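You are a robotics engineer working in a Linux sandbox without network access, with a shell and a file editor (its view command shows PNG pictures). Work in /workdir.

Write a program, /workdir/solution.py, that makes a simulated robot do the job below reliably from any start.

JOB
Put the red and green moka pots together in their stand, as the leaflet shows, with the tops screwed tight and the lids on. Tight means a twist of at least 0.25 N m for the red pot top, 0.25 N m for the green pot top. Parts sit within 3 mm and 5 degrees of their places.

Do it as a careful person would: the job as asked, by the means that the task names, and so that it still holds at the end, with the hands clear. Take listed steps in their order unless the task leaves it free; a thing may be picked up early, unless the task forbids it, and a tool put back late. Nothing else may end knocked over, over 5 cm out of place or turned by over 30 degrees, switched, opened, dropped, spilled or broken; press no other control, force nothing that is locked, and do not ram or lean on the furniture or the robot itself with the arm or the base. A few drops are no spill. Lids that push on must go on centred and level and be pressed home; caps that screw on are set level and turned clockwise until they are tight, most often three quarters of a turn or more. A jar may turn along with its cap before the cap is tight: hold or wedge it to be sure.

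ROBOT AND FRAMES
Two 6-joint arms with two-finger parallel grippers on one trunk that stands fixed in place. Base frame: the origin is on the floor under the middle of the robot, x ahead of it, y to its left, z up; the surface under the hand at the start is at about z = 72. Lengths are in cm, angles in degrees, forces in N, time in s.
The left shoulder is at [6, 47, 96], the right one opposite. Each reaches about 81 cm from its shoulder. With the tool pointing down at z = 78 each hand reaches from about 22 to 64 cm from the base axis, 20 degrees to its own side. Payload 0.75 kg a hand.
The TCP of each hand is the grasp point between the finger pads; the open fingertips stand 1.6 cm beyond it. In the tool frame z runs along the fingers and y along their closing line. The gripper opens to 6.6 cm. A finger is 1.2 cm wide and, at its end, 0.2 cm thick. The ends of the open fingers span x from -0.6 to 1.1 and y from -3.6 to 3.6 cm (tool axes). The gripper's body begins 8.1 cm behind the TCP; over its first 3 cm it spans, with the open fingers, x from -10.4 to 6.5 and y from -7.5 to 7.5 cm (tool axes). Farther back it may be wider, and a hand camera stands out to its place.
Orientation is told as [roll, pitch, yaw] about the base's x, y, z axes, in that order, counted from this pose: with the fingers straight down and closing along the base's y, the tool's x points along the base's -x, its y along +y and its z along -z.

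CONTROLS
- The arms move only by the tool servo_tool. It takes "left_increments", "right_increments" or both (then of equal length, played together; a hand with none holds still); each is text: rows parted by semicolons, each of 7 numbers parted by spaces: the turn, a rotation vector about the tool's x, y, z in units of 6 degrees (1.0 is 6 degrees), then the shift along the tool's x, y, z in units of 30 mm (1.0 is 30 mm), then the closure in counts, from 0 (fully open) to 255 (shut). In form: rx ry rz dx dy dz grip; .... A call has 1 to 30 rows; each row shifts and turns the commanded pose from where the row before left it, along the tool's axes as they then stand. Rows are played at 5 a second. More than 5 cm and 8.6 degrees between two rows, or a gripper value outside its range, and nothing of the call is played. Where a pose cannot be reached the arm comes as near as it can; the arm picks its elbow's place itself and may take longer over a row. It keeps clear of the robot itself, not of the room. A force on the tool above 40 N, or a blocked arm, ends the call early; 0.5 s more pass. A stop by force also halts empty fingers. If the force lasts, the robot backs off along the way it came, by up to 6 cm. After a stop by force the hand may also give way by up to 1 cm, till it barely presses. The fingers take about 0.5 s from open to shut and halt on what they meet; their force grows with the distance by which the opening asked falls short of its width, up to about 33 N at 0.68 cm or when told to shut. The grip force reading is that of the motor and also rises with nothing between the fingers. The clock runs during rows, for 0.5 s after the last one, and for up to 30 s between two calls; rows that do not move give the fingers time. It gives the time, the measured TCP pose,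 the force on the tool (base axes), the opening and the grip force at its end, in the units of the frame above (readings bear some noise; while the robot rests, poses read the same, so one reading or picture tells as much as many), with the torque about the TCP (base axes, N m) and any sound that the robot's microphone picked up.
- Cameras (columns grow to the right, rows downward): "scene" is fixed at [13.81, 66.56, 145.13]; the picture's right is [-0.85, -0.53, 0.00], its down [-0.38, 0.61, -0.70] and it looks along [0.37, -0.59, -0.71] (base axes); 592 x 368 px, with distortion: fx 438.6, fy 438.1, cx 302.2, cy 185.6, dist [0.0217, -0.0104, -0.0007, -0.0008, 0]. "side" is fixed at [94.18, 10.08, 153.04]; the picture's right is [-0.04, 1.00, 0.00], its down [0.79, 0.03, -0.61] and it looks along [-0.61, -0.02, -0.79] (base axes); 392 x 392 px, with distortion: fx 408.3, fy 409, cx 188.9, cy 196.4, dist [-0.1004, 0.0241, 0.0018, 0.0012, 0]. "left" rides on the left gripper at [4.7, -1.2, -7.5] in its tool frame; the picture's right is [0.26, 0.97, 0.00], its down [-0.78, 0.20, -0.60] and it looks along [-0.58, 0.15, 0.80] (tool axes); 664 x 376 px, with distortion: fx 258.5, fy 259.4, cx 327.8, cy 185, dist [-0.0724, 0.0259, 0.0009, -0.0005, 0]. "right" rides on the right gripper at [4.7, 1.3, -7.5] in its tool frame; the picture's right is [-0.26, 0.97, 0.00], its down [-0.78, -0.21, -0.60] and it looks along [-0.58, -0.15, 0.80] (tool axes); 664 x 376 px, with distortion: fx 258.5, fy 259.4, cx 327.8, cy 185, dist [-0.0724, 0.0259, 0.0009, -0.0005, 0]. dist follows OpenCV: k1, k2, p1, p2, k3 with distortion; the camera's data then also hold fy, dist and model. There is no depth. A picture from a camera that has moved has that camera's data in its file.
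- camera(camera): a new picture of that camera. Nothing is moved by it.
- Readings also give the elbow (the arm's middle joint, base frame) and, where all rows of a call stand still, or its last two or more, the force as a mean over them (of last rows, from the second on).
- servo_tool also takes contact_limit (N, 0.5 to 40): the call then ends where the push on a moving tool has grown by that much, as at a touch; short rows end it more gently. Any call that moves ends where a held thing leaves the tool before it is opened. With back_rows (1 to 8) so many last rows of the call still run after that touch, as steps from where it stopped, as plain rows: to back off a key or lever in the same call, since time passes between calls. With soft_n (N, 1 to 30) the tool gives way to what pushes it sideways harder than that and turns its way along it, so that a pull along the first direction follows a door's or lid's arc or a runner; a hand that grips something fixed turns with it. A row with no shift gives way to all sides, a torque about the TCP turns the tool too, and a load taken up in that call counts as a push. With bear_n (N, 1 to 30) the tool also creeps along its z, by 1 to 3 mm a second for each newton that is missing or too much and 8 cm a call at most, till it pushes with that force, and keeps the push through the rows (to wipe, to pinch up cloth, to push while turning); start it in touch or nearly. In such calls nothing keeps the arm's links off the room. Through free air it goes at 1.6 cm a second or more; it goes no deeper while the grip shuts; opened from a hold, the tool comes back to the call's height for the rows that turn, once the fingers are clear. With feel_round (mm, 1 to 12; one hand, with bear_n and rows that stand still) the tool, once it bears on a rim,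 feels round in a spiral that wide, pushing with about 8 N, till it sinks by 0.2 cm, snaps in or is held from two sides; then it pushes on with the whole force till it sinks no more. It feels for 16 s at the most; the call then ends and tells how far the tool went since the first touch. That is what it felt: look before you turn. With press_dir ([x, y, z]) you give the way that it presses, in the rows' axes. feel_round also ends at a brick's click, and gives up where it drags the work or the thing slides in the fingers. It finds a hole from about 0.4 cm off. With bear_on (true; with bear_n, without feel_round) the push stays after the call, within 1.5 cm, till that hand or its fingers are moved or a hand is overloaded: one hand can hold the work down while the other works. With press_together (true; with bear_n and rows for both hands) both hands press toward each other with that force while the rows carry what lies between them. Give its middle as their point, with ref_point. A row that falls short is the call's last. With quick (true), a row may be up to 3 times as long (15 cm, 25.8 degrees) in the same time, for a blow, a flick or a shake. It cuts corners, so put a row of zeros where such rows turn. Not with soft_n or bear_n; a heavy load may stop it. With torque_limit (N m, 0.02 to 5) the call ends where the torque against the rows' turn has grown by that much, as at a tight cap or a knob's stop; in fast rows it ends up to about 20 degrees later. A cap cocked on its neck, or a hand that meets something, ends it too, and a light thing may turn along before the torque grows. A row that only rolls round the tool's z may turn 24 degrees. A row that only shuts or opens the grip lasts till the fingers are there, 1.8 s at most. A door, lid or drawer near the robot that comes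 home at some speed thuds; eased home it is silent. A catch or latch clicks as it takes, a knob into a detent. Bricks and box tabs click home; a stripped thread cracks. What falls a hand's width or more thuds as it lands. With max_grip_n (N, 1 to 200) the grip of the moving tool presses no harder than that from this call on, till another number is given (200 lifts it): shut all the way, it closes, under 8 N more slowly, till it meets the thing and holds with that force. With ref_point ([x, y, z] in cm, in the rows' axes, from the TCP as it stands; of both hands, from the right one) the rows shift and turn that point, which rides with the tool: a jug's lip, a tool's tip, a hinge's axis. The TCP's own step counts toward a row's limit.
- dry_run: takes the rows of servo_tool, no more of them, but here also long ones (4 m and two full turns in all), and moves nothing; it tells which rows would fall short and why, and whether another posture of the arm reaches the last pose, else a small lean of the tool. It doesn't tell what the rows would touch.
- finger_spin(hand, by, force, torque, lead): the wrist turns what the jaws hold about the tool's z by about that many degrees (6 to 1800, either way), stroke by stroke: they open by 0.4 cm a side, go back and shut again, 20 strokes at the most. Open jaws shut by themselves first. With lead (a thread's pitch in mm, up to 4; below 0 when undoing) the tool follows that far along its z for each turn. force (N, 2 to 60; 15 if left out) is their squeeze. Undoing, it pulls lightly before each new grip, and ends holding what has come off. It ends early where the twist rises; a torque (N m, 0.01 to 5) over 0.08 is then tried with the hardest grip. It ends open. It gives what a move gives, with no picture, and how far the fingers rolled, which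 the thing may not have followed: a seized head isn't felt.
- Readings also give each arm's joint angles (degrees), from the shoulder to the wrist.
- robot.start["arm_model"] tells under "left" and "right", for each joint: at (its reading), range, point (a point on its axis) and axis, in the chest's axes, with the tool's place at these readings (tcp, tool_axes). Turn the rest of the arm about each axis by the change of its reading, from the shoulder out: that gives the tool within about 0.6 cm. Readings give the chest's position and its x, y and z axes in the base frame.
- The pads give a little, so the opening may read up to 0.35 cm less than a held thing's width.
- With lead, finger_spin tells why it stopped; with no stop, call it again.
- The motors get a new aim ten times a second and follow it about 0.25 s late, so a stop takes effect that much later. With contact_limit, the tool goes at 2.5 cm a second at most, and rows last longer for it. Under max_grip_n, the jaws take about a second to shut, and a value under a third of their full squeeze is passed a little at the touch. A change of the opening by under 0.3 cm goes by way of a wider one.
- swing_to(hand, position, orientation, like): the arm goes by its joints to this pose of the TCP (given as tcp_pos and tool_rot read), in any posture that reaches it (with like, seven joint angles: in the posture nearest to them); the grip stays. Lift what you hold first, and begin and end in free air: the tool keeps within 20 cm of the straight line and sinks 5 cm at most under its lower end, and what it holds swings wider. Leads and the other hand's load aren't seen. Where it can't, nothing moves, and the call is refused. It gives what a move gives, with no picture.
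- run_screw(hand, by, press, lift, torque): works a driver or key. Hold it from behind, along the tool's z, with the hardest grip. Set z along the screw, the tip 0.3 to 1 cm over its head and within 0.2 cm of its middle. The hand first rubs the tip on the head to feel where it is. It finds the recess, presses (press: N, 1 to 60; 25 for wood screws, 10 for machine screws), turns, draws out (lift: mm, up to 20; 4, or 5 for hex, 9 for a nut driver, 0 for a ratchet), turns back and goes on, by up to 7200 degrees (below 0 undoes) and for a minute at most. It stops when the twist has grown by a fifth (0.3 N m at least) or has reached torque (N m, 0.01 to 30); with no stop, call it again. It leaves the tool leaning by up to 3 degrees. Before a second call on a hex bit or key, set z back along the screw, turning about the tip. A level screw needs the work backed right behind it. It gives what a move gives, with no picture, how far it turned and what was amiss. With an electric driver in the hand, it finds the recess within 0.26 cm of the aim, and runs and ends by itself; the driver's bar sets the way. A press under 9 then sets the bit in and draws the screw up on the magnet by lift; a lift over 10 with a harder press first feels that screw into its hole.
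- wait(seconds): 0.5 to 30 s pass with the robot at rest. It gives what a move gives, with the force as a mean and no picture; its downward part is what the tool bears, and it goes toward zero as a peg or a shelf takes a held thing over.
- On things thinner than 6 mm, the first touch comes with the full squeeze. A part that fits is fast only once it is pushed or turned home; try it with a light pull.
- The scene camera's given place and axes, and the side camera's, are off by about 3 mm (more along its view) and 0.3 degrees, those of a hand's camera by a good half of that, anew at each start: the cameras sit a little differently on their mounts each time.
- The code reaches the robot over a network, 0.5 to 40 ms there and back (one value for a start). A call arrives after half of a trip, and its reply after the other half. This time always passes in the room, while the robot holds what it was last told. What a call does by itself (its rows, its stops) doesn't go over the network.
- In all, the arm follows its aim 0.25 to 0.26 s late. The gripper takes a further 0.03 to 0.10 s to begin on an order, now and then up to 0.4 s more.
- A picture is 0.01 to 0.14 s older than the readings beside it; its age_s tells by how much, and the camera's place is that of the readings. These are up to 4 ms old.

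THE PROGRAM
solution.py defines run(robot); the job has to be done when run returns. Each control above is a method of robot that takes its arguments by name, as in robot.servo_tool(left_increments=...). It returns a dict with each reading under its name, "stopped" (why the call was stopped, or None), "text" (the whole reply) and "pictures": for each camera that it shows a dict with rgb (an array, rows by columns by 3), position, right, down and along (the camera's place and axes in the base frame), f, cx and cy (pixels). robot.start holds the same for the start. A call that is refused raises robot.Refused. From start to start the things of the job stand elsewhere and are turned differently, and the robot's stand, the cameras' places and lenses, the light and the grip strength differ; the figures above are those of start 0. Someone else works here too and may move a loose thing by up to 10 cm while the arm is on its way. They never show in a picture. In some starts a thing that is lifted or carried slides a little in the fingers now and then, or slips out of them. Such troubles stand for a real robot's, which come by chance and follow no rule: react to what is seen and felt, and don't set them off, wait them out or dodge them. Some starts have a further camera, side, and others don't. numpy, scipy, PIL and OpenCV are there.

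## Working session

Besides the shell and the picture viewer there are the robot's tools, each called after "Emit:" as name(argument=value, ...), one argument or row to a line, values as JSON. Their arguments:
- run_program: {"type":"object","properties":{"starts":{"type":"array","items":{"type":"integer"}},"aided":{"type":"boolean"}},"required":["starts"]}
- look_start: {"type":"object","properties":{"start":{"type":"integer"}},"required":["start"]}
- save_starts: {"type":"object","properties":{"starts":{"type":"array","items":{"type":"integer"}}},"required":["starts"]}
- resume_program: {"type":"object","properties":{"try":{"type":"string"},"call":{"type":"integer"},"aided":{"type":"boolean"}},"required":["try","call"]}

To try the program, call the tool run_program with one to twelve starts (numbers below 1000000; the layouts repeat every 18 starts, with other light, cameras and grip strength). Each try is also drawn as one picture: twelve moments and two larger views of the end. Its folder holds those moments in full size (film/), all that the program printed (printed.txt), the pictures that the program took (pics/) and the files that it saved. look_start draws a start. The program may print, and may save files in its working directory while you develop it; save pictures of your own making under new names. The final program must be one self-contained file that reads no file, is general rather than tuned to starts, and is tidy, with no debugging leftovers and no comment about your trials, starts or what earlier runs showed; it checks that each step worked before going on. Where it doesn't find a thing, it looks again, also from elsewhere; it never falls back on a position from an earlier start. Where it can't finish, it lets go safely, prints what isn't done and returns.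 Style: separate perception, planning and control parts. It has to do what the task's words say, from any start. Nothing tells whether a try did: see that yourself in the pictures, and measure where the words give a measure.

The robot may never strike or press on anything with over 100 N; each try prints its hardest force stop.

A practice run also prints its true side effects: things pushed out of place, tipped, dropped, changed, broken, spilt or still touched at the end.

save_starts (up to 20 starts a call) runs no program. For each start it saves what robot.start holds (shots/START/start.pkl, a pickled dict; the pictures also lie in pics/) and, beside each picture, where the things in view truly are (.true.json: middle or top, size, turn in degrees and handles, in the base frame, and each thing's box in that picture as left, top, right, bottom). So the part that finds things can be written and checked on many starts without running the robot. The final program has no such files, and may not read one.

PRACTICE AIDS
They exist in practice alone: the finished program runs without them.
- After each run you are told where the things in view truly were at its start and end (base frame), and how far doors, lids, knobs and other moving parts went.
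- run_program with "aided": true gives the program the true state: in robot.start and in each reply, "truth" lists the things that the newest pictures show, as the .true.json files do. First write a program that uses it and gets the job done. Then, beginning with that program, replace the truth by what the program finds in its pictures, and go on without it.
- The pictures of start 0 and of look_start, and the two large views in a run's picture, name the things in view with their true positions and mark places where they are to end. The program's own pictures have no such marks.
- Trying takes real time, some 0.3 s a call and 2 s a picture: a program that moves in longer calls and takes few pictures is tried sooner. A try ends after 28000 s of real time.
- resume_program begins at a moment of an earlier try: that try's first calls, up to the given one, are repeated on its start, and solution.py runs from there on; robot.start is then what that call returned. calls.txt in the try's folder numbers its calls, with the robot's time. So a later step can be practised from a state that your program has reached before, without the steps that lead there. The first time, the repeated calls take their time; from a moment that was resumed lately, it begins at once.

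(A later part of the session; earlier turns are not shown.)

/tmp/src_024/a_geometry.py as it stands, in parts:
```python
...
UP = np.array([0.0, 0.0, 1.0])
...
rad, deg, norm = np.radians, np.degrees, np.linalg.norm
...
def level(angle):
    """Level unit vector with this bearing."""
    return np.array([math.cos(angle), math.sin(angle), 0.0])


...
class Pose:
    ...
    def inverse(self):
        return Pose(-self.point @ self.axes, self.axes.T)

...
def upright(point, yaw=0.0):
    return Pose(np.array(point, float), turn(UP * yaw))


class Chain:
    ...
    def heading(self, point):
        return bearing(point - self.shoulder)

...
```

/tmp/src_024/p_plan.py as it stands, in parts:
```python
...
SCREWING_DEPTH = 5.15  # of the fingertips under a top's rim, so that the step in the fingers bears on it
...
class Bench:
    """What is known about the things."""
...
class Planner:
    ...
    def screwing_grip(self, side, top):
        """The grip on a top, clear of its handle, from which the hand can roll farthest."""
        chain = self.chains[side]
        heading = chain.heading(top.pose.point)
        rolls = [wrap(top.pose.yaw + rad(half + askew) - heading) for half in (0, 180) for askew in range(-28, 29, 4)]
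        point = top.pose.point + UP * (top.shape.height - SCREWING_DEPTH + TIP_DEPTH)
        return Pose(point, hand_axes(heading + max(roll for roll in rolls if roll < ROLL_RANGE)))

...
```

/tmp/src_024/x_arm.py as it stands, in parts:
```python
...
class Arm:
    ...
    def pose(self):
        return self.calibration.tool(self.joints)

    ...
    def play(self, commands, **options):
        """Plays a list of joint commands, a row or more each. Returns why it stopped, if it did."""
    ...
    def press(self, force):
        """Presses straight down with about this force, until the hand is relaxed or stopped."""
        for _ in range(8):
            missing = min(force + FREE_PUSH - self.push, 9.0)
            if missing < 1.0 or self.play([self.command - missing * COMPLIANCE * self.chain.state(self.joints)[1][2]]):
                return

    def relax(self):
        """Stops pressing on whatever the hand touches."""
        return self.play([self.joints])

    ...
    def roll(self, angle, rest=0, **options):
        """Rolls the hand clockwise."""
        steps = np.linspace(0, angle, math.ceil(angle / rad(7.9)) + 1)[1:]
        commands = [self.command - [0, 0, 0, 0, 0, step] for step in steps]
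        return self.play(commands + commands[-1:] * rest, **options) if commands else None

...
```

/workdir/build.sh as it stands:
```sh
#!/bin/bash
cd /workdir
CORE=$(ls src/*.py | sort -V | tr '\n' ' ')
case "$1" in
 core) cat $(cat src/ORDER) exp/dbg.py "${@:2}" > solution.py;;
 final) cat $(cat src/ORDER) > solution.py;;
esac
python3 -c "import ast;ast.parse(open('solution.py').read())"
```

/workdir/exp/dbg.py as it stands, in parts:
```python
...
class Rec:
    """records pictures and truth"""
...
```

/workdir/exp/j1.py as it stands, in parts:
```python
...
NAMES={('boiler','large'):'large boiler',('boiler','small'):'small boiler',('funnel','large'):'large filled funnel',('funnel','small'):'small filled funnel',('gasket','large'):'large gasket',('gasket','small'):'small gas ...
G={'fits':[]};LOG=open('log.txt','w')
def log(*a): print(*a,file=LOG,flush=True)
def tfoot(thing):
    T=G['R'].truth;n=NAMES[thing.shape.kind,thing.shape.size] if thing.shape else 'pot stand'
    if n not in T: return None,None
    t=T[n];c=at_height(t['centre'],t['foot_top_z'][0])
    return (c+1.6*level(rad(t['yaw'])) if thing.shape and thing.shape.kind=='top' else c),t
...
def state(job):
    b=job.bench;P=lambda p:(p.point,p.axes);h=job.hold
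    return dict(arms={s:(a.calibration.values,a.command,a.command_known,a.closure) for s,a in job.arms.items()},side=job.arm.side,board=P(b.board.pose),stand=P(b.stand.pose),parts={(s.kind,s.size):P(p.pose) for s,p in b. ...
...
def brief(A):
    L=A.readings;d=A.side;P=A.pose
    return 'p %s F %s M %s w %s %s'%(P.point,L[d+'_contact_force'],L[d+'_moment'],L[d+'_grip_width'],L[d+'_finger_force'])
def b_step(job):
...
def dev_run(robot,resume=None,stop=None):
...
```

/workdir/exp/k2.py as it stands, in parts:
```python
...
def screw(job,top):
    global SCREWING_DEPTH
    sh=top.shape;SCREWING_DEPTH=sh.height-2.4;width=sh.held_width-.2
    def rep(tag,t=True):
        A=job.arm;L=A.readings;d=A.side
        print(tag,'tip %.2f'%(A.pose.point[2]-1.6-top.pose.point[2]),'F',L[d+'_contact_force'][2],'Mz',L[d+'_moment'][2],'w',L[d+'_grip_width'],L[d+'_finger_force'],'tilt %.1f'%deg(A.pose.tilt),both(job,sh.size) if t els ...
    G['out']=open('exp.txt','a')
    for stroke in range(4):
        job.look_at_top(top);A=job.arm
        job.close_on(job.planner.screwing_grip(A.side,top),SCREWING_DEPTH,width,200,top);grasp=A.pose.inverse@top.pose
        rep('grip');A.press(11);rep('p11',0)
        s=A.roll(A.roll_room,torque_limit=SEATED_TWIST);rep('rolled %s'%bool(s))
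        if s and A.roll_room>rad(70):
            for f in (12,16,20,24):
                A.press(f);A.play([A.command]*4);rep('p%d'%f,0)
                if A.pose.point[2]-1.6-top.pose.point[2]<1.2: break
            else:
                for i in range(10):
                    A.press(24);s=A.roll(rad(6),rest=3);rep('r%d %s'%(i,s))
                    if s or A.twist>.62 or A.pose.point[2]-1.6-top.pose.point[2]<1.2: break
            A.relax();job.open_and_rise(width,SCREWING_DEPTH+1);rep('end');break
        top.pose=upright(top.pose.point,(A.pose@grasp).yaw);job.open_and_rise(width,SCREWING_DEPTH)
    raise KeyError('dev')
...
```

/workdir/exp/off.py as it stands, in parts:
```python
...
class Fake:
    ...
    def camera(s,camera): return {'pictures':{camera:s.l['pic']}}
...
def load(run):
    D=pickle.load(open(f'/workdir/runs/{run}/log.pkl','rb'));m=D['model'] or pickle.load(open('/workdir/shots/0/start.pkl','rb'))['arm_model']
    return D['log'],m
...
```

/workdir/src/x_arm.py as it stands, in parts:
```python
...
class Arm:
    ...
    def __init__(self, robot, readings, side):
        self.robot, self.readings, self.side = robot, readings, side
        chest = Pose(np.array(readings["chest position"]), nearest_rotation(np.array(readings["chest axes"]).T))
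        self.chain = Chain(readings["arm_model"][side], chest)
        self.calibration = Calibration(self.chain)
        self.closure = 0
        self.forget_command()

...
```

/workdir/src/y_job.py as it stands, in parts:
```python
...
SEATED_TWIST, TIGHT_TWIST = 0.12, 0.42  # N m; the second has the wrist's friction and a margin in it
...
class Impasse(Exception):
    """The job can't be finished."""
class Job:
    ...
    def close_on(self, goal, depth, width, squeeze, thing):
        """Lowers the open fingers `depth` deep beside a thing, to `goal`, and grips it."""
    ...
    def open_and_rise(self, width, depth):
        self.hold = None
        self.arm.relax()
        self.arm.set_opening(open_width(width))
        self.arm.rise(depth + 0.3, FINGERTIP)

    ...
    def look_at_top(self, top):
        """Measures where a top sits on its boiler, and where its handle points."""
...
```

```bash
cd /workdir; for s in 36 39 38 40 41; do echo == $s; cat runs/026_start$s/exp.txt; done; grep -n -B12 -A3 "SETBACK" runs/026_start52/log.txt | cut -c1-200; grep "left the tool" runs/026_start52/trace.txt | cut -c1-250
```

```text
== 36
grip tip 2.16 F 4.6 Mz 0.03 w 5.06 22.9 tilt 0.1 top -139.0 79.2 t0 boiler -147.0 rel 352
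p11 tip 2.04 F 17.6 Mz 0.0 w 5.03 22.4 tilt 0.1 
rolled False tip 1.81 F 13.7 Mz 0.05 w 5.02 22.5 tilt 0.5 top -67.0 79.0 t0 boiler -150.0 rel 277
grip tip 1.90 F 0.8 Mz 0.02 w 5.17 24.3 tilt 0.5 top -68.0 79.0 t0 boiler -150.0 rel 278
p11 tip 1.65 F 15.6 Mz -0.03 w 5.19 23.8 tilt 0.7 
rolled True tip 1.47 F 0.2 Mz -0.09 w 5.19 24.1 tilt 0.8 top 28.0 78.8 t0 boiler -167.0 rel 165
grip tip 2.25 F 4.6 Mz -0.01 w 5.12 23.8 tilt 0.6 top 28.0 78.8 t0 boiler -167.0 rel 165
p11 tip 2.08 F 16.6 Mz -0.01 w 5.11 24.0 tilt 0.6 
rolled True tip 2.14 F -0.8 Mz -0.01 w 5.11 23.5 tilt 0.6 top 27.0 78.8 t0 boiler -165.0 rel 168
p12 tip 2.05 F 19.0 Mz 0.02 w 5.11 23.6 tilt 0.6 
p16 tip 2.05 F 21.5 Mz -0.01 w 5.11 23.8 tilt 0.5 
p20 tip 2.03 F 29.4 Mz -0.03 w 5.11 23.2 tilt 0.4 
p24 tip 2.03 F 29.1 Mz -0.04 w 5.11 23.2 tilt 0.4 
r0 None tip 2.03 F 22.4 Mz 0.19 w 5.11 23.9 tilt 0.5 top 22.0 78.7 t0 boiler -167.0 rel 171
r1 None tip 2.02 F 31.9 Mz 0.25 w 5.11 23.5 tilt 0.5 top 17.0 78.7 t0 boiler -173.0 rel 170
r2 None tip 2.01 F 34.2 Mz 0.37 w 5.11 23.7 tilt 0.5 top 11.0 78.7 t0 boiler -178.0 rel 171
r3 None tip 2.02 F 32.2 Mz 0.28 w 5.11 23.4 tilt 0.5 top 5.0 78.7 t0 boiler 175.0 rel 170
r4 None tip 2.01 F 32.5 Mz 0.27 w 5.11 23.5 tilt 0.6 top -1.0 78.7 t0 boiler 169.0 rel 170
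r5 None tip 2.02 F 33.1 Mz 0.38 w 5.11 23.3 tilt 0.6 top -6.0 78.7 t0 boiler 164.0 rel 170
r6 None tip 2.02 F 32.2 Mz 0.32 w 5.11 23.4 tilt 0.7 top -13.0 78.7 t0 boiler 158.0 rel 171
r7 None tip 2.03 F 32.3 Mz 0.29 w 5.11 24.0 tilt 0.7 top -19.0 78.7 t0 boiler 152.0 rel 171
r8 None tip 2.03 F 31.6 Mz 0.3 w 5.11 23.2 tilt 0.7 top -25.0 78.7 t0 boiler 145.0 rel 170
r9 None tip 2.01 F 35.4 Mz 0.35 w 5.11 23.4 tilt 0.7 top -30.0 78.7 t0 boiler 140.0 rel 170
end tip 7.35 F -5.4 Mz -0.03 w 6.57 0.1 tilt 0.8 top -31.0 78.8 t0 boiler 140.0 rel 171
== 39
grip tip 2.33 F 8.4 Mz -0.02 w 5.02 33.2 tilt 0.3 top -57.0 79.2 t0 boiler -47.0 rel 10
p11 tip 2.20 F 14.1 Mz -0.06 w 5.02 32.7 tilt 0.3 
rolled False tip 1.73 F 10.8 Mz 0.02 w 4.96 31.9 tilt 0.3 top -24.0 78.9 t0 boiler -50.0 rel 334
grip tip 2.33 F 8.5 Mz 0.05 w 5.07 32.9 tilt 0.1 top -24.0 78.9 t0 boiler -50.0 rel 334
p11 tip 1.96 F 16.4 Mz -0.05 w 5.01 30.0 tilt 0.2 
rolled True tip 1.83 F -1.4 Mz -0.01 w 5.03 30.6 tilt 0.2 top 124.0 78.8 t0 boiler -54.0 rel 182
grip tip 2.42 F 7.8 Mz -0.03 w 5.04 32.8 tilt 0.2 top 124.0 78.8 t0 boiler -53.0 rel 183
p11 tip 2.37 F 15.5 Mz -0.09 w 5.04 33.3 tilt 0.2 
rolled True tip 2.05 F 0.3 Mz -0.03 w 4.97 30.8 tilt 0.2 top 119.0 78.8 t0 boiler -58.0 rel 183
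p12 tip 1.97 F 20.1 Mz -0.1 w 4.97 31.7 tilt 0.2 
p16 tip 1.97 F 21.4 Mz -0.03 w 4.97 31.1 tilt 0.2 
p20 tip 1.97 F 23.2 Mz -0.08 w 4.97 30.8 tilt 0.2 
p24 tip 1.95 F 27.1 Mz -0.04 w 4.97 31.0 tilt 0.3 
r0 None tip 1.96 F 27.1 Mz 0.18 w 4.97 31.4 tilt 0.4 top 114.0 78.7 t0 boiler -60.0 rel 186
r1 None tip 1.95 F 29.9 Mz 0.2 w 4.97 31.3 tilt 0.4 top 108.0 78.7 t0 boiler -62.0 rel 190
r2 None tip 1.94 F 31.7 Mz 0.17 w 4.97 30.6 tilt 0.4 top 102.0 78.7 t0 boiler -68.0 rel 190
r3 None tip 1.94 F 26.8 Mz 0.22 w 4.97 31.3 tilt 0.4 top 96.0 78.7 t0 boiler -74.0 rel 190
r4 None tip 1.94 F 31.4 Mz 0.23 w 4.97 31.3 tilt 0.4 top 91.0 78.7 t0 boiler -79.0 rel 190
r5 None tip 1.93 F 29.5 Mz 0.32 w 4.97 31.1 tilt 0.4 top 85.0 78.7 t0 boiler -86.0 rel 189
r6 None tip 1.93 F 30.8 Mz 0.26 w 4.97 31.3 tilt 0.3 top 78.0 78.7 t0 boiler -92.0 rel 190
r7 None tip 1.92 F 33.1 Mz 0.21 w 4.97 31.5 tilt 0.4 top 72.0 78.7 t0 boiler -98.0 rel 190
r8 None tip 1.93 F 30.9 Mz 0.34 w 4.97 31.0 tilt 0.4 top 67.0 78.7 t0 boiler -103.0 rel 190
r9 None tip 1.92 F 33.0 Mz 0.24 w 4.97 30.9 tilt 0.4 top 61.0 78.7 t0 boiler -110.0 rel 189
end tip 7.49 F -4.9 Mz 0.05 w 6.58 0.1 tilt 0.4 top 61.0 78.8 t0 boiler -109.0 rel 190
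== 38
grip tip 2.47 F 3.0 Mz 0.03 w 5.08 32.5 tilt 0.9 top 42.0 79.2 t1 boiler -24.0 rel 294
p11 tip 2.17 F 14.3 Mz 0.02 w 5.08 32.0 tilt 0.7 
rolled False tip 1.90 F 13.8 Mz 0.03 w 5.05 31.4 tilt 0.6 top 115.0 79.0 t0 boiler -28.0 rel 217
grip tip 2.25 F 0.3 Mz 0.01 w 5.09 32.9 tilt 0.3 top 114.0 79.0 t0 boiler -28.0 rel 218
p11 tip 2.15 F 18.5 Mz -0.08 w 5.08 32.8 tilt 0.2 
rolled True tip 1.95 F 2.8 Mz -0.15 w 5.06 32.7 tilt 0.2 top -147.0 78.8 t0 boiler -37.0 rel 110
grip tip 2.24 F 4.1 Mz -0.01 w 5.0 32.8 tilt 0.2 top -147.0 78.8 t0 boiler -37.0 rel 110
p11 tip 2.16 F 17.6 Mz 0.01 w 5.02 32.8 tilt 0.3 
rolled True tip 2.17 F 3.7 Mz -0.12 w 5.02 32.7 tilt 0.2 top -149.0 78.8 t0 boiler -38.0 rel 111
p12 tip 2.15 F 22.1 Mz -0.03 w 5.02 32.2 tilt 0.3 
p16 tip 2.15 F 21.5 Mz -0.01 w 5.02 32.4 tilt 0.3 
p20 tip 2.15 F 27.8 Mz -0.06 w 5.01 32.5 tilt 0.2 
p24 tip 2.14 F 28.6 Mz -0.05 w 5.01 32.6 tilt 0.2 
r0 None tip 2.14 F 26.7 Mz 0.16 w 5.01 32.4 tilt 0.2 top -153.0 78.7 t0 boiler -40.0 rel 113
r1 None tip 2.14 F 25.9 Mz 0.25 w 5.01 33.2 tilt 0.2 top -159.0 78.7 t0 boiler -45.0 rel 114
r2 None tip 2.13 F 35.0 Mz 0.31 w 4.99 33.3 tilt 0.2 top -165.0 78.7 t0 boiler -51.0 rel 114
r3 None tip 2.13 F 30.7 Mz 0.29 w 4.99 32.5 tilt 0.2 top -171.0 78.7 t0 boiler -57.0 rel 114
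r4 None tip 2.14 F 27.3 Mz 0.33 w 4.99 32.4 tilt 0.2 top -176.0 78.7 t0 boiler -62.0 rel 114
r5 None tip 2.13 F 31.4 Mz 0.3 w 4.99 32.5 tilt 0.3 top 178.0 78.7 t0 boiler -68.0 rel 114
r6 None tip 2.14 F 31.6 Mz 0.29 w 4.99 33.2 tilt 0.2 top 172.0 78.7 t0 boiler -74.0 rel 114
r7 None tip 2.13 F 31.0 Mz 0.29 w 4.99 32.7 tilt 0.2 top 165.0 78.7 t0 boiler -81.0 rel 114
r8 None tip 2.13 F 31.8 Mz 0.32 w 4.99 32.4 tilt 0.2 top 160.0 78.7 t0 boiler -86.0 rel 114
r9 None tip 2.14 F 29.0 Mz 0.29 w 4.99 32.4 tilt 0.3 top 154.0 78.7 t0 boiler -92.0 rel 114
end tip 7.48 F -4.9 Mz -0.02 w 6.59 0.0 tilt 0.2 top 154.0 78.8 t0 boiler -92.0 rel 114
== 40
grip tip 2.31 F 11.0 Mz 0.06 w 5.06 33.3 tilt 0.6 top -20.0 79.2 t0 boiler -161.0 rel 219
p11 tip 2.13 F 19.8 Mz 0.11 w 5.06 32.4 tilt 0.6 
rolled False tip 1.97 F 16.6 Mz 0.04 w 5.06 32.3 tilt 0.8 top 115.0 79.0 t1 boiler -165.0 rel 80
grip tip 2.37 F 7.3 Mz 0.02 w 5.08 33.1 tilt 0.1 top 115.0 79.0 t0 boiler -165.0 rel 80
p11 tip 2.13 F 17.5 Mz 0.05 w 5.09 32.4 tilt 0.2 
rolled True tip 1.90 F -1.3 Mz -0.01 w 5.07 31.5 tilt 0.6 top 155.0 78.8 t0 boiler -177.0 rel 28
grip tip 2.33 F 7.1 Mz 0.08 w 5.02 32.9 tilt 0.2 top 155.0 78.8 t0 boiler -177.0 rel 28
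p11 tip 2.14 F 16.5 Mz 0.09 w 5.01 31.8 tilt 0.3 
rolled True tip 2.18 F 0.3 Mz -0.06 w 5.0 31.4 tilt 0.2 top 152.0 78.8 t0 boiler -176.0 rel 32
p12 tip 2.14 F 19.2 Mz -0.03 w 5.0 31.4 tilt 0.2 
p16 tip 2.14 F 18.7 Mz 0.01 w 5.0 31.5 tilt 0.2 
p20 tip 2.11 F 28.7 Mz 0.1 w 5.0 31.9 tilt 0.2 
p24 tip 2.11 F 29.6 Mz 0.1 w 5.0 31.8 tilt 0.2 
r0 None tip 2.11 F 25.1 Mz 0.27 w 5.0 31.8 tilt 0.2 top 148.0 78.8 t0 boiler -177.0 rel 35
r1 None tip 2.10 F 34.0 Mz 0.35 w 5.0 31.3 tilt 0.2 top 142.0 78.7 t0 boiler -180.0 rel 38
r2 None tip 2.10 F 30.6 Mz 0.31 w 4.99 32.0 tilt 0.4 top 136.0 78.7 t0 boiler 174.0 rel 38
r3 None tip 2.09 F 35.3 Mz 0.34 w 4.99 30.9 tilt 0.5 top 130.0 78.7 t0 boiler 168.0 rel 38
r4 None tip 2.09 F 36.8 Mz 0.48 w 4.99 31.2 tilt 0.4 top 125.0 78.7 t0 boiler 163.0 rel 38
r5 None tip 2.11 F 28.9 Mz 0.38 w 4.99 31.1 tilt 0.5 top 118.0 78.7 t0 boiler 157.0 rel 39
r6 None tip 2.08 F 31.7 Mz 0.4 w 4.99 31.2 tilt 0.5 top 112.0 78.7 t0 boiler 150.0 rel 38
r7 None tip 2.08 F 33.5 Mz 0.41 w 4.99 31.4 tilt 0.5 top 106.0 78.7 t0 boiler 144.0 rel 38
r8 None tip 2.07 F 36.8 Mz 0.5 w 4.99 32.2 tilt 0.4 top 101.0 78.7 t0 boiler 139.0 rel 38
r9 None tip 2.09 F 31.8 Mz 0.42 w 4.99 31.6 tilt 0.5 top 94.0 78.7 t0 boiler 133.0 rel 39
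end tip 7.39 F -5.3 Mz -0.07 w 6.58 0.0 tilt 0.2 top 96.0 78.8 t0 boiler 134.0 rel 38
== 41
grip tip 2.39 F 2.3 Mz -0.02 w 5.07 33.3 tilt 0.9 top 66.0 79.2 t1 boiler -77.0 rel 217
p11 tip 2.13 F 16.4 Mz 0.0 w 5.06 32.0 tilt 0.9 
rolled False tip 1.84 F 18.1 Mz 0.06 w 5.06 31.7 tilt 0.6 top 118.0 78.9 t0 boiler -83.0 rel 159
grip tip 2.29 F 1.9 Mz 0.01 w 5.07 32.6 tilt 0.4 top 118.0 79.0 t0 boiler -83.0 rel 159
p11 tip 2.07 F 19.5 Mz 0.01 w 5.06 32.1 tilt 0.1 
rolled True tip 1.91 F 0.1 Mz -0.02 w 5.05 31.8 tilt 0.1 top -105.0 78.8 t0 boiler -80.0 rel 25
p12 tip 1.88 F 17.5 Mz -0.02 w 5.05 32.2 tilt 0.0 
p16 tip 1.85 F 25.7 Mz 0.0 w 5.05 32.6 tilt 0.1 
p20 tip 1.85 F 27.2 Mz -0.01 w 5.05 32.1 tilt 0.1 
p24 tip 1.85 F 26.2 Mz -0.02 w 5.05 32.3 tilt 0.1 
r0 None tip 1.84 F 28.1 Mz 0.16 w 5.05 32.0 tilt 0.2 top -110.0 78.7 t0 boiler -81.0 rel 29
r1 None tip 1.84 F 28.9 Mz 0.23 w 5.05 32.0 tilt 0.2 top -116.0 78.7 t0 boiler -82.0 rel 34
r2 None tip 1.85 F 26.4 Mz 0.26 w 5.05 32.3 tilt 0.2 top -122.0 78.7 t0 boiler -85.0 rel 37
r3 None tip 1.84 F 27.7 Mz 0.25 w 5.05 32.4 tilt 0.2 top -128.0 78.7 t0 boiler -91.0 rel 37
r4 None tip 1.84 F 26.7 Mz 0.28 w 5.05 32.1 tilt 0.3 top -134.0 78.7 t0 boiler -97.0 rel 37
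r5 None tip 1.82 F 27.4 Mz 0.3 w 5.05 32.1 tilt 0.4 top -140.0 78.7 t0 boiler -103.0 rel 37
r6 None tip 1.81 F 27.0 Mz 0.32 w 5.05 31.7 tilt 0.5 top -145.0 78.7 t0 boiler -109.0 rel 36
r7 None tip 1.80 F 32.3 Mz 0.31 w 5.05 32.6 tilt 0.4 top -152.0 78.7 t0 boiler -115.0 rel 37
r8 None tip 1.80 F 32.1 Mz 0.36 w 5.05 32.2 tilt 0.4 top -157.0 78.7 t0 boiler -121.0 rel 36
r9 None tip 1.80 F 31.9 Mz 0.36 w 5.05 32.0 tilt 0.4 top -163.0 78.7 t0 boiler -127.0 rel 36
end tip 7.21 F -5.1 Mz 0.03 w 6.58 0.1 tilt 0.5 top -163.0 78.8 t0 boiler -126.0 rel 37
17-  rise 9 [ 0.06 -0.02  3.35] 
18-  [25 #106] put_in_place/let_go small boiler [40.03 17.06 74.91] d [ 0.    0.03 -0.02] tilt [0.6 0.2] sup 0.77 seen 1.00  | true [40.3 17.1 74.7] off [-0.27 -0.04  0.21] t0 y-17.0
19-== step at call 106 t 146 real 180
20-pick small top left lean 0 yaw -68->-41 cost 0.1 spot None
21-  [26 #108] step/pick small top [42.13  6.63 73.43] d [ 0.11 -0.15  0.13] tilt [-0.3  0.4] sup 0.79 seen 1.00  | true [42.3  6.6 73.2] off [-0.13 -0.01  0.23] t0 y106.0
22-  settle True 0 [-0.04 -0.12 -3.3 ] [-0.36  0.03  0.24]
23-  sink left -0.01 12 [0.07 0.07] p [42.06  6.56 79.02] F [1.7, -1.2, 3.5] M [0.25, 0.12, 0.02] w 6.6 0.0
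24-  grip (0.0, 30) p [42.07  6.58 79.  ] F [-2.6, 1.9, 6.0] M [-0.02, 0.14, -0.03] w 5.23 33.3 
25-  [27 #123] measure_hold/measure_hold small top [42.14  6.61 73.39] d [ 0.01 -0.02 -0.04] tilt [-0.2  0.4] sup 0.62 seen 0.70  | true [42.3  6.6 73.2] off [-0.12 -0.03  0.19] t0 y106.0
26-    grasp [-0.    0.1   5.61] [ 0.5 -0.3]
27-  rise 6 [-0.05  0.06  1.18] 
28-== step at call 129 t 164 real 198
29:!! SETBACK 1 the small top slipped out of the fingers | lost small top
130 servo_tool left rows 13 {} p [44.69, 18.02, 88.11] rot [2.5, -0.2, -51.4] F [-9.9, 7.4, -1.4] M [-0.15, -0.19, 0.06] w 0.0 25.7 ['stopped in row 12 (left hand): the held thing left the tool; the commanded pose is now the measured one']
```

```bash
cd /workdir/exp && cat > rel.py <<'E'
import pickle,sys,glob
for d in sorted(sum((glob.glob(f'/workdir/runs/{r}*') for r in sys.argv[1:]),[])):
    try: D=pickle.load(open(d+'/log.pkl','rb'))
    except Exception as e: continue
    for top,boiler,z in (('red pot top','large boiler',79),('green pot top','small boiler',78.3)):
        out=[];first=None;tot=0;last=None
        for e in D['log']:
            T=e['truth']
            if top in T and boiler in T and z<T[top]['foot_top_z'][0]<z+1.3 and abs(T[top]['centre'][0]-T[boiler]['centre'][0])<2 and abs(T[top]['centre'][1]-T[boiler]['centre'][1])<2:
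                r=(T[boiler]['yaw']-T[top]['yaw'])%360
                if last is not None: tot+=(r-last+15)%360-15
                if last is None or abs(r-last)>0: out.append('%d(%.1f,#%d)'%(tot,T[top]['foot_top_z'][0],e['n']))
                last=r
        if out: print(d[-11:],top[:5],' '.join(out))
E
python3 rel.py 024; python3 - <<'E'
import pickle
D=pickle.load(open('/workdir/runs/026_start41/log.pkl','rb'));T=D['log'][-1]['truth']
print(T['green pot top']);print(T['small boiler'])
E
cat /workdir/runs/026_start41/printed.txt | head -20; grep -h "roll 7\|press 21" /workdir/runs/024_start36/log.txt | cut -c1-170
```

```text
024_start36 red p 0(80.0,#543) 326(79.8,#585) 555(79.6,#629) 570(79.6,#678) 569(79.6,#876)
024_start36 green 0(79.2,#772) 290(79.0,#823) 555(78.8,#876) 564(78.8,#936) 563(78.8,#1038)
024_start39 red p 0(80.0,#565) 327(79.8,#605) 551(79.6,#652) 570(79.6,#697) 571(79.6,#932)
024_start39 green 0(79.2,#807) 322(79.0,#847) 540(78.8,#884) 557(78.8,#932)
024_start52 red p 0(80.0,#522) 328(79.8,#565) 542(79.6,#605) 564(79.6,#651)
024_start52 green 0(79.2,#716) 325(79.0,#756) 539(78.8,#797) 566(78.8,#847) 565(78.8,#886) 566(78.8,#975)
{'name': 'green pot top', 'centre': [45.3, 4.3, 82.0], 'size': [8.6, 5.4, 6.4], 'yaw': -163.0, 'tilt': 0, 'foot_top_z': [78.8, 85.2]}
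{'name': 'small boiler', 'centre': [43.8, 3.8, 77.4], 'size': [5.2, 5.2, 5.4], 'yaw': -126.0, 'tilt': 0, 'foot_top_z': [74.7, 80.1]}
Traceback (most recent call last):
  File "solution.py", line 2011, in dev_run
    try: _run(R)
         ~~~~^^^
  File "solution.py", line 1903, in run
    task()
    ~~~~^^
  File "solution.py", line 1877, in work
    if not self.step():
           ~~~~~~~~~^^
  File "solution.py", line 1979, in step
    r=f(s,*a,**k)
  File "solution.py", line 1847, in step
    self.screw(tops[0])
    ~~~~~~~~~~^^^^^^^^^
  File "solution.py", line 2042, in screw
    raise KeyError('dev')
KeyError: 'dev'
calls 310 pics 49 t 354.6 real 420
  press 21.0 3 p [41.34 15.79 83.21] F [4.1, -3.9, 32.4] M [0.25, 0.04, -0.03] w 5.76 22.8 tilt 0.5
  roll 7 did 5 {'rest': 2} # 611 p [41.35 15.79 83.2 ] F [4.3, -5.0, 35.9] M [0.21, 0.18, 0.27] w 5.76 23.2 tilt 0.5 
  press 21.0 2 p [41.33 15.79 83.19] F [2.7, -1.2, 26.3] M [0.04, 0.26, -0.03] w 5.83 23.8 tilt 0.1
  roll 7 did 5 {'rest': 2} # 652 p [41.32 15.79 83.19] F [-0.9, 0.9, 25.5] M [0.0, 0.0, 0.27] w 5.83 23.7 tilt 0.2 
  roll 7 did 7 {'rest': 2} # 653 p [41.29 15.79 83.18] F [-1.6, 2.1, 24.6] M [-0.07, -0.2, 0.31] w 5.83 24.1 tilt 0.3 
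  roll 7 did 7 {'rest': 2} # 654 p [41.28 15.78 83.18] F [-0.7, -0.5, 26.1] M [0.14, -0.13, 0.41] w 5.83 23.7 tilt 0.3 
  roll 7 did 7 {'rest': 2} # 655 p [41.3  15.74 83.18] F [6.6, -5.9, 29.5] M [0.19, 0.49, 0.36] w 5.83 22.8 tilt 0.3 
  roll 7 did 7 {'rest': 2} # 656 p [41.26 15.72 83.18] F [-0.6, -0.5, 27.3] M [-0.07, 0.32, 0.4] w 5.83 23.3 tilt 0.3 
  roll 7 did 7 {'rest': 2} # 657 p [41.26 15.71 83.18] F [-1.3, 0.5, 24.9] M [-0.14, 0.07, 0.38] w 5.83 23.7 tilt 0.3 
  roll 7 did 7 {'rest': 2} # 658 p [41.25 15.68 83.21] F [-0.6, -0.1, 23.8] M [-0.01, 0.14, 0.48] w 5.83 23.9 tilt 0.3 
  roll 71 did 70 {} # 696 p [41.46 15.63 83.26] F [-2.9, 1.3, 4.0] M [-0.15, -0.09, 0.1] w 5.82 23.5 tilt 0.2 
  press 21.0 3 p [41.06  3.89 79.27] F [14.1, -17.9, 31.1] M [-0.24, -0.14, 0.04] w 5.13 21.0 tilt 0.8
  roll 7 did 6 {'rest': 2} # 852 p [40.44  4.22 77.66] F [1.2, -4.3, 17.1] M [-0.47, -0.43, 0.25] w 5.12 21.6 tilt 2.5 
  roll 7 did 7 {'rest': 2} # 853 p [40.43  4.28 77.65] F [0.5, -4.6, 17.4] M [-0.52, -0.54, 0.22] w 5.12 21.8 tilt 2.7 
  roll 7 did 7 {'rest': 2} # 854 p [40.43  4.35 77.67] F [2.7, -4.4, 20.8] M [-0.53, -0.35, 0.22] w 5.12 21.5 tilt 2.9 
  roll 7 did 7 {'rest': 2} # 855 p [40.43  4.46 77.67] F [0.7, -1.9, 19.2] M [-0.52, -0.27, 0.23] w 5.1 21.3 tilt 3.2 
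  roll 7 did 7 {'rest': 2} # 856 p [40.48  4.52 77.66] F [8.9, -11.7, 23.2] M [-0.16, 0.14, 0.18] w 5.07 21.3 tilt 3.1 
  roll 7 did 7 {'rest': 2} # 857 p [40.47  4.56 77.67] F [2.7, -5.3, 21.5] M [-0.25, -0.12, 0.25] w 5.07 21.0 tilt 3.3 
  roll 7 did 7 {'rest': 2} # 858 p [40.49  4.65 77.69] F [-0.1, 0.3, 21.0] M [-0.24, -0.36, 0.27] w 5.05 21.3 tilt 3.4 
  press 21.0 3 p [39.3   4.74 77.76] F [-4.3, 3.4, 26.3] M [-0.56, -0.42, -0.01] w 4.45 23.4 tilt 3.6
  roll 7 did 6 {'rest': 2} # 916 p [39.4   4.86 77.75] F [-2.3, 4.2, 27.8] M [-0.23, -0.55, 0.27] w 4.45 23.0 tilt 3.7 
  roll 7 did 7 {'rest': 2} # 917 p [39.47  5.03 77.75] F [0.2, -0.2, 29.8] M [-0.18, -0.37, 0.27] w 4.44 22.7 tilt 3.9 
  roll 7 did 6 {'rest': 2} # 918 p [39.59  5.15 77.75] F [3.6, -2.8, 33.1] M [0.15, -0.52, 0.48] w 4.44 23.3 tilt 4.0 
```

```bash
cd /workdir && python3 exp/rel.py 026; ls runs | tail -20; cat runs/023_start*/printed.txt | grep -E "^(0|j[0-9])" | cut -c1-250 | head -24
```

```text
026_start36 green 0(79.2,#190) 2(79.2,#215) 287(79.0,#219) 288(79.0,#234) 535(78.8,#258) 538(78.8,#295) 541(78.7,#306) 540(78.7,#309) 541(78.7,#311) 540(78.7,#313) 541(78.7,#319) 540(78.7,#323) 541(78.8,#341)
026_start38 green 0(79.2,#169) 283(79.0,#201) 284(79.0,#217) 536(78.8,#239) 537(78.8,#271) 539(78.7,#280) 540(78.7,#283)
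026_start39 green 0(79.2,#222) 324(78.9,#247) 325(79.0,#263) 324(78.9,#281) 532(78.8,#286) 533(78.8,#301) 536(78.7,#328) 540(78.7,#330) 539(78.7,#339) 540(78.7,#341) 539(78.7,#347) 540(78.8,#363)
026_start40 green 0(79.2,#180) 1(79.2,#201) 222(79.0,#206) 530(78.8,#243) 534(78.8,#276) 537(78.8,#285) 540(78.7,#288) 541(78.7,#296) 540(78.7,#298) 541(78.7,#304) 540(78.8,#320)
026_start41 green 0(79.2,#193) 302(78.9,#224) 528(78.8,#261) 532(78.7,#273) 537(78.7,#275) 540(78.7,#277) 539(78.7,#287) 540(78.7,#290) 539(78.7,#292) 540(78.8,#310)
020_start16
021_start0
021_start34
022_start0
023_start16
023_start2
024_start36
024_start38
024_start39
024_start52
025_start36
025_start38
025_start39
025_start52
026_start36
026_start38
026_start39
026_start40
026_start41
026_start52
0 dq [ 0.48  0.62  0.58  0.72 -0.22  0.07] tau [ 0.53  2.09  0.72  0.1  -0.19  0.01] p [39.73 28.86 84.04] F [-1.1, 2.2, 5.5] M [-0.27, -0.09, -0.02] w 5.75 32.7 tilt 0.1
j1 1 None dq [ 0.53  1.6   0.59  0.6  -0.22  0.07] tau [ 0.23  4.13  1.67  0.08 -0.6   0.07] p [39.73 28.86 84.02] F [-1.9, 1.9, 11.8] M [-0.09, 0.18, -0.07] w 5.75 32.8 tilt 0.1
j1 1 None dq [ 0.56  2.55  0.59  0.62 -0.15  0.38] tau [-0.08  7.22  3.2   0.07 -0.67 -0.  ] p [39.75 28.87 83.99] F [-3.6, 1.7, 19.7] M [-0.02, -0.09, 0.0] w 5.76 32.8 tilt 0.1
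j2 1 None dq [ 0.48  2.56  1.47  0.72 -0.04  0.16] tau [ 0.59 11.53  9.34  0.4   1.6  -0.01] p [39.7  28.87 83.95] F [7.1, -2.1, 27.3] M [-0.1, -0.07, 0.01] w 5.76 32.7 tilt 0.1
j2 1 None dq [ 0.45  2.83  1.97  0.79  0.44 -0.13] tau [ 0.06 13.71 13.06  0.02  3.13 -0.05] p [39.6  28.93 83.92] F [13.0, -6.9, 30.7] M [-0.34, 0.08, 0.04] w 5.76 32.9 tilt 0.3
j1 1 None dq [0. 0. 0. 0. 0. 0.] tau [-0.33  1.89  1.17 -0.2  -0.04  0.  ] p [39.56 28.94 83.97] F [-0.3, -0.8, 5.1] M [-0.07, 0.14, 0.0] w 5.76 32.7 tilt 0.2
j1 1 None dq [0. 1. 0. 0. 0. 0.] tau [ 0.1   3.34  1.67  0.01 -0.4  -0.01] p [39.56 28.94 83.97] F [-0.7, 0.6, 9.6] M [0.06, 0.25, 0.02] w 5.76 32.8 tilt 0.2
j2 1 None dq [ 0.04  1.09  0.82 -0.08  0.2   0.09] tau [ 0.12  7.09  7.83  0.1   2.17 -0.03] p [39.53 28.96 83.96] F [10.0, -5.1, 15.2] M [-0.03, 0.15, 0.03] w 5.76 32.8 tilt 0.3
j2 1 None dq [ 0.06  1.47  1.22 -0.08  0.78 -0.01] tau [ 0.12  8.01 10.56  0.14  3.71 -0.1 ] p [39.43 29.04 83.97] F [15.6, -8.3, 15.0] M [-0.07, -0.1, 0.1] w 5.76 33.1 tilt 0.7
j0 0.7 None dq [ 0.54  1.61  1.02  0.29  0.9  -0.04] tau [ 1.27  7.48  8.85  0.48  3.13 -0.14] p [39.35 29.02 83.98] F [12.7, -3.4, 14.1] M [-0.36, -0.42, 0.12] w 5.76 32.7 tilt 0.8
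j0 -1.4 None dq [-0.35  1.62  0.94 -0.47  0.9   0.41] tau [-1.51  7.82  8.88 -0.43  2.78 -0.01] p [39.37 29.17 83.95] F [9.2, -9.4, 16.0] M [-0.05, -0.18, 0.01] w 5.76 32.9 tilt 0.7
j0 0.7 None dq [ 0.23  1.63  0.92 -0.3   0.87  0.3 ] tau [ 0.45  6.87  6.89  0.28  2.11 -0.04] p [39.33 29.15 83.95] F [7.4, -2.7, 14.2] M [-0.23, -0.45, 0.03] w 5.76 33.2 tilt 0.6
j3 1 None dq [0.23 1.68 0.91 0.7  0.78 0.2 ] tau [0.65 8.11 8.55 0.73 2.3  0.09] p [39.3  29.16 83.98] F [10.8, -3.6, 17.7] M [0.26, -0.15, -0.08] w 5.76 32.7 tilt 0.6
j3 -2 None dq [-0.15  1.69  0.9  -0.54  0.78 -0.13] tau [-0.24  7.86  7.52 -0.54  1.85 -0.12] p [39.28 29.12 83.98] F [6.9, -4.7, 17.7] M [-0.64, 0.25, 0.1] w 5.76 32.8 tilt 0.7
j3 1 None dq [0.03 1.69 0.89 0.11 0.75 0.07] tau [-0.04  6.19  5.58  0.11  1.46  0.03] p [39.27 29.15 83.98] F [4.5, -2.4, 13.6] M [-0.22, -0.32, -0.04] w 5.76 33.1 tilt 0.5
j4 1 None dq [0.04 1.69 0.92 0.07 1.46 0.09] tau [ 0.7   6.64  7.14  0.35  2.55 -0.08] p [39.2  29.18 83.99] F [8.5, -2.6, 12.6] M [-0.4, -0.68, 0.05] w 5.76 32.4 tilt 0.3
j4 -2 None dq [ 0.02  1.69  0.81  0.09 -0.11 -0.03] tau [0.19 8.73 6.79 0.03 0.64 0.01] p [39.26 29.14 83.95] F [4.6, -1.9, 22.5] M [-0.02, 0.52, 0.0] w 5.76 32.6 tilt 0.6
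j4 1 None dq [0.04 1.71 0.8  0.01 0.86 0.  ] tau [ 0.4   7.1   5.59  0.08  1.17 -0.01] p [39.24 29.14 83.95] F [3.4, -0.6, 16.4] M [-0.45, -0.27, -0.01] w 5.76 32.5 tilt 0.6
j1 1 None dq [ 0.05  2.68  0.83 -0.01  0.76  0.01] tau [ 0.68  8.48  4.72  0.1   0.12 -0.11] p [39.23 29.15 83.94] F [-1.2, 2.4, 21.7] M [-0.44, -0.31, 0.09] w 5.76 33.2 tilt 0.5
j2 1 None dq [ 0.06  2.67  1.83 -0.01  0.67 -0.03] tau [ 0.49 11.45  9.51  0.15  2.17 -0.11] p [39.2  29.18 83.94] F [6.6, -2.3, 26.0] M [-0.52, -0.53, 0.08] w 5.76 32.6 tilt 0.4
```

```bash
cd /workdir
cat > exp/k3.py <<'E'
def both(job,size):
    G['R'].camera(camera='scene');T=G['R'].truth
    a,b=T[NAMES['top',size]],T[NAMES['boiler',size]]
    r=(b['yaw']-a['yaw'])%360
    if 'last' in G: G['tot']+=(r-G['last']+15)%360-15
    else: G['tot']=0
    G['last']=r
    return 'tilt %s boiler %s stand %s tot %.0f'%(a['tilt'],b['yaw'],T['pot stand']['centre'][:2],G['tot'])
CJ=rad([1/300,1/250,1/450,1/100,1/200,0])
def screw(job,top):
    global SCREWING_DEPTH
    sh=top.shape;SCREWING_DEPTH=sh.height-2.4;width=sh.held_width-.2
    def rep(tag,t=True):
        A=job.arm;L=A.readings;d=A.side;h=level(A.chain.heading(A.pose.point));F=np.array(L[d+'_contact_force'])
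        print(tag,'tip %.2f'%(A.pose.point[2]-1.6-top.pose.point[2]),'F r %.0f t %.0f z %.0f'%(F@h,F@np.cross(UP,h),F[2]),'Mz',L[d+'_moment'][2],'dq6 %.2f'%deg(A.joints-A.command)[5],'w',L[d+'_grip_width'],'ht %.1f'%deg(A.pose.tilt),both(job,sh.size) if t else '',file=G['out'],flush=True)
    G['out']=open('exp.txt','a');mode=int(os.getcwd().split('start')[-1])%3 if 'start' in os.getcwd() else int(job.readings['chest position'][2]*1000)%3
    print('mode',mode,['inward','tangential','outward'][mode],file=G['out'])
    for stroke in range(4):
        job.look_at_top(top);A=job.arm
        job.close_on(job.planner.screwing_grip(A.side,top),SCREWING_DEPTH,width,200,top);grasp=A.pose.inverse@top.pose
        rep('grip');A.press(11)
        s=A.roll(A.roll_room,torque_limit=SEATED_TWIST,rest=0);rep('rolled %s'%bool(s))
        if s and A.roll_room>rad(130):
            A.press(23);A.play([A.command]*4);rep('p23',0)
            h=level(A.chain.heading(A.pose.point));d=[-h,np.cross(UP,h),h][mode]
            for lat,n in ((0,7),(6,4),(6,4),(4,3)):
                J=A.chain.state(A.joints)[1];F=d*lat;s=A.play([A.command+CJ*(J.T@np.r_[F,np.cross(UP*-7.0,F)])]*3);rep('lat +%d %s'%(lat,s),0)
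                for i in range(n):
                    if s or A.twist>.68 or A.pose.point[2]-1.6-top.pose.point[2]<1.2: s=s or 'done';break
                    s=A.roll(rad(7),rest=3);rep('  r%d %s'%(i,s))
                if s: break
            A.relax();job.open_and_rise(width,SCREWING_DEPTH+1);rep('end');break
        top.pose=upright(top.pose.point,(A.pose@grasp).yaw);job.open_and_rise(width,SCREWING_DEPTH)
    raise Impasse('dev')
Job.screw=screw
Job.left_undone=lambda j:[]
_loose=Bench.loose
Bench.loose=lambda b:[p for p in _loose(b) if p.shape.size=='small' and p.shape.kind!='lid']
Rec.limit,Rec.most=1000,800
def run(robot): dev_run(robot)
E
./build.sh core exp/j1.py exp/k3.py
```

```text
(no output)
```

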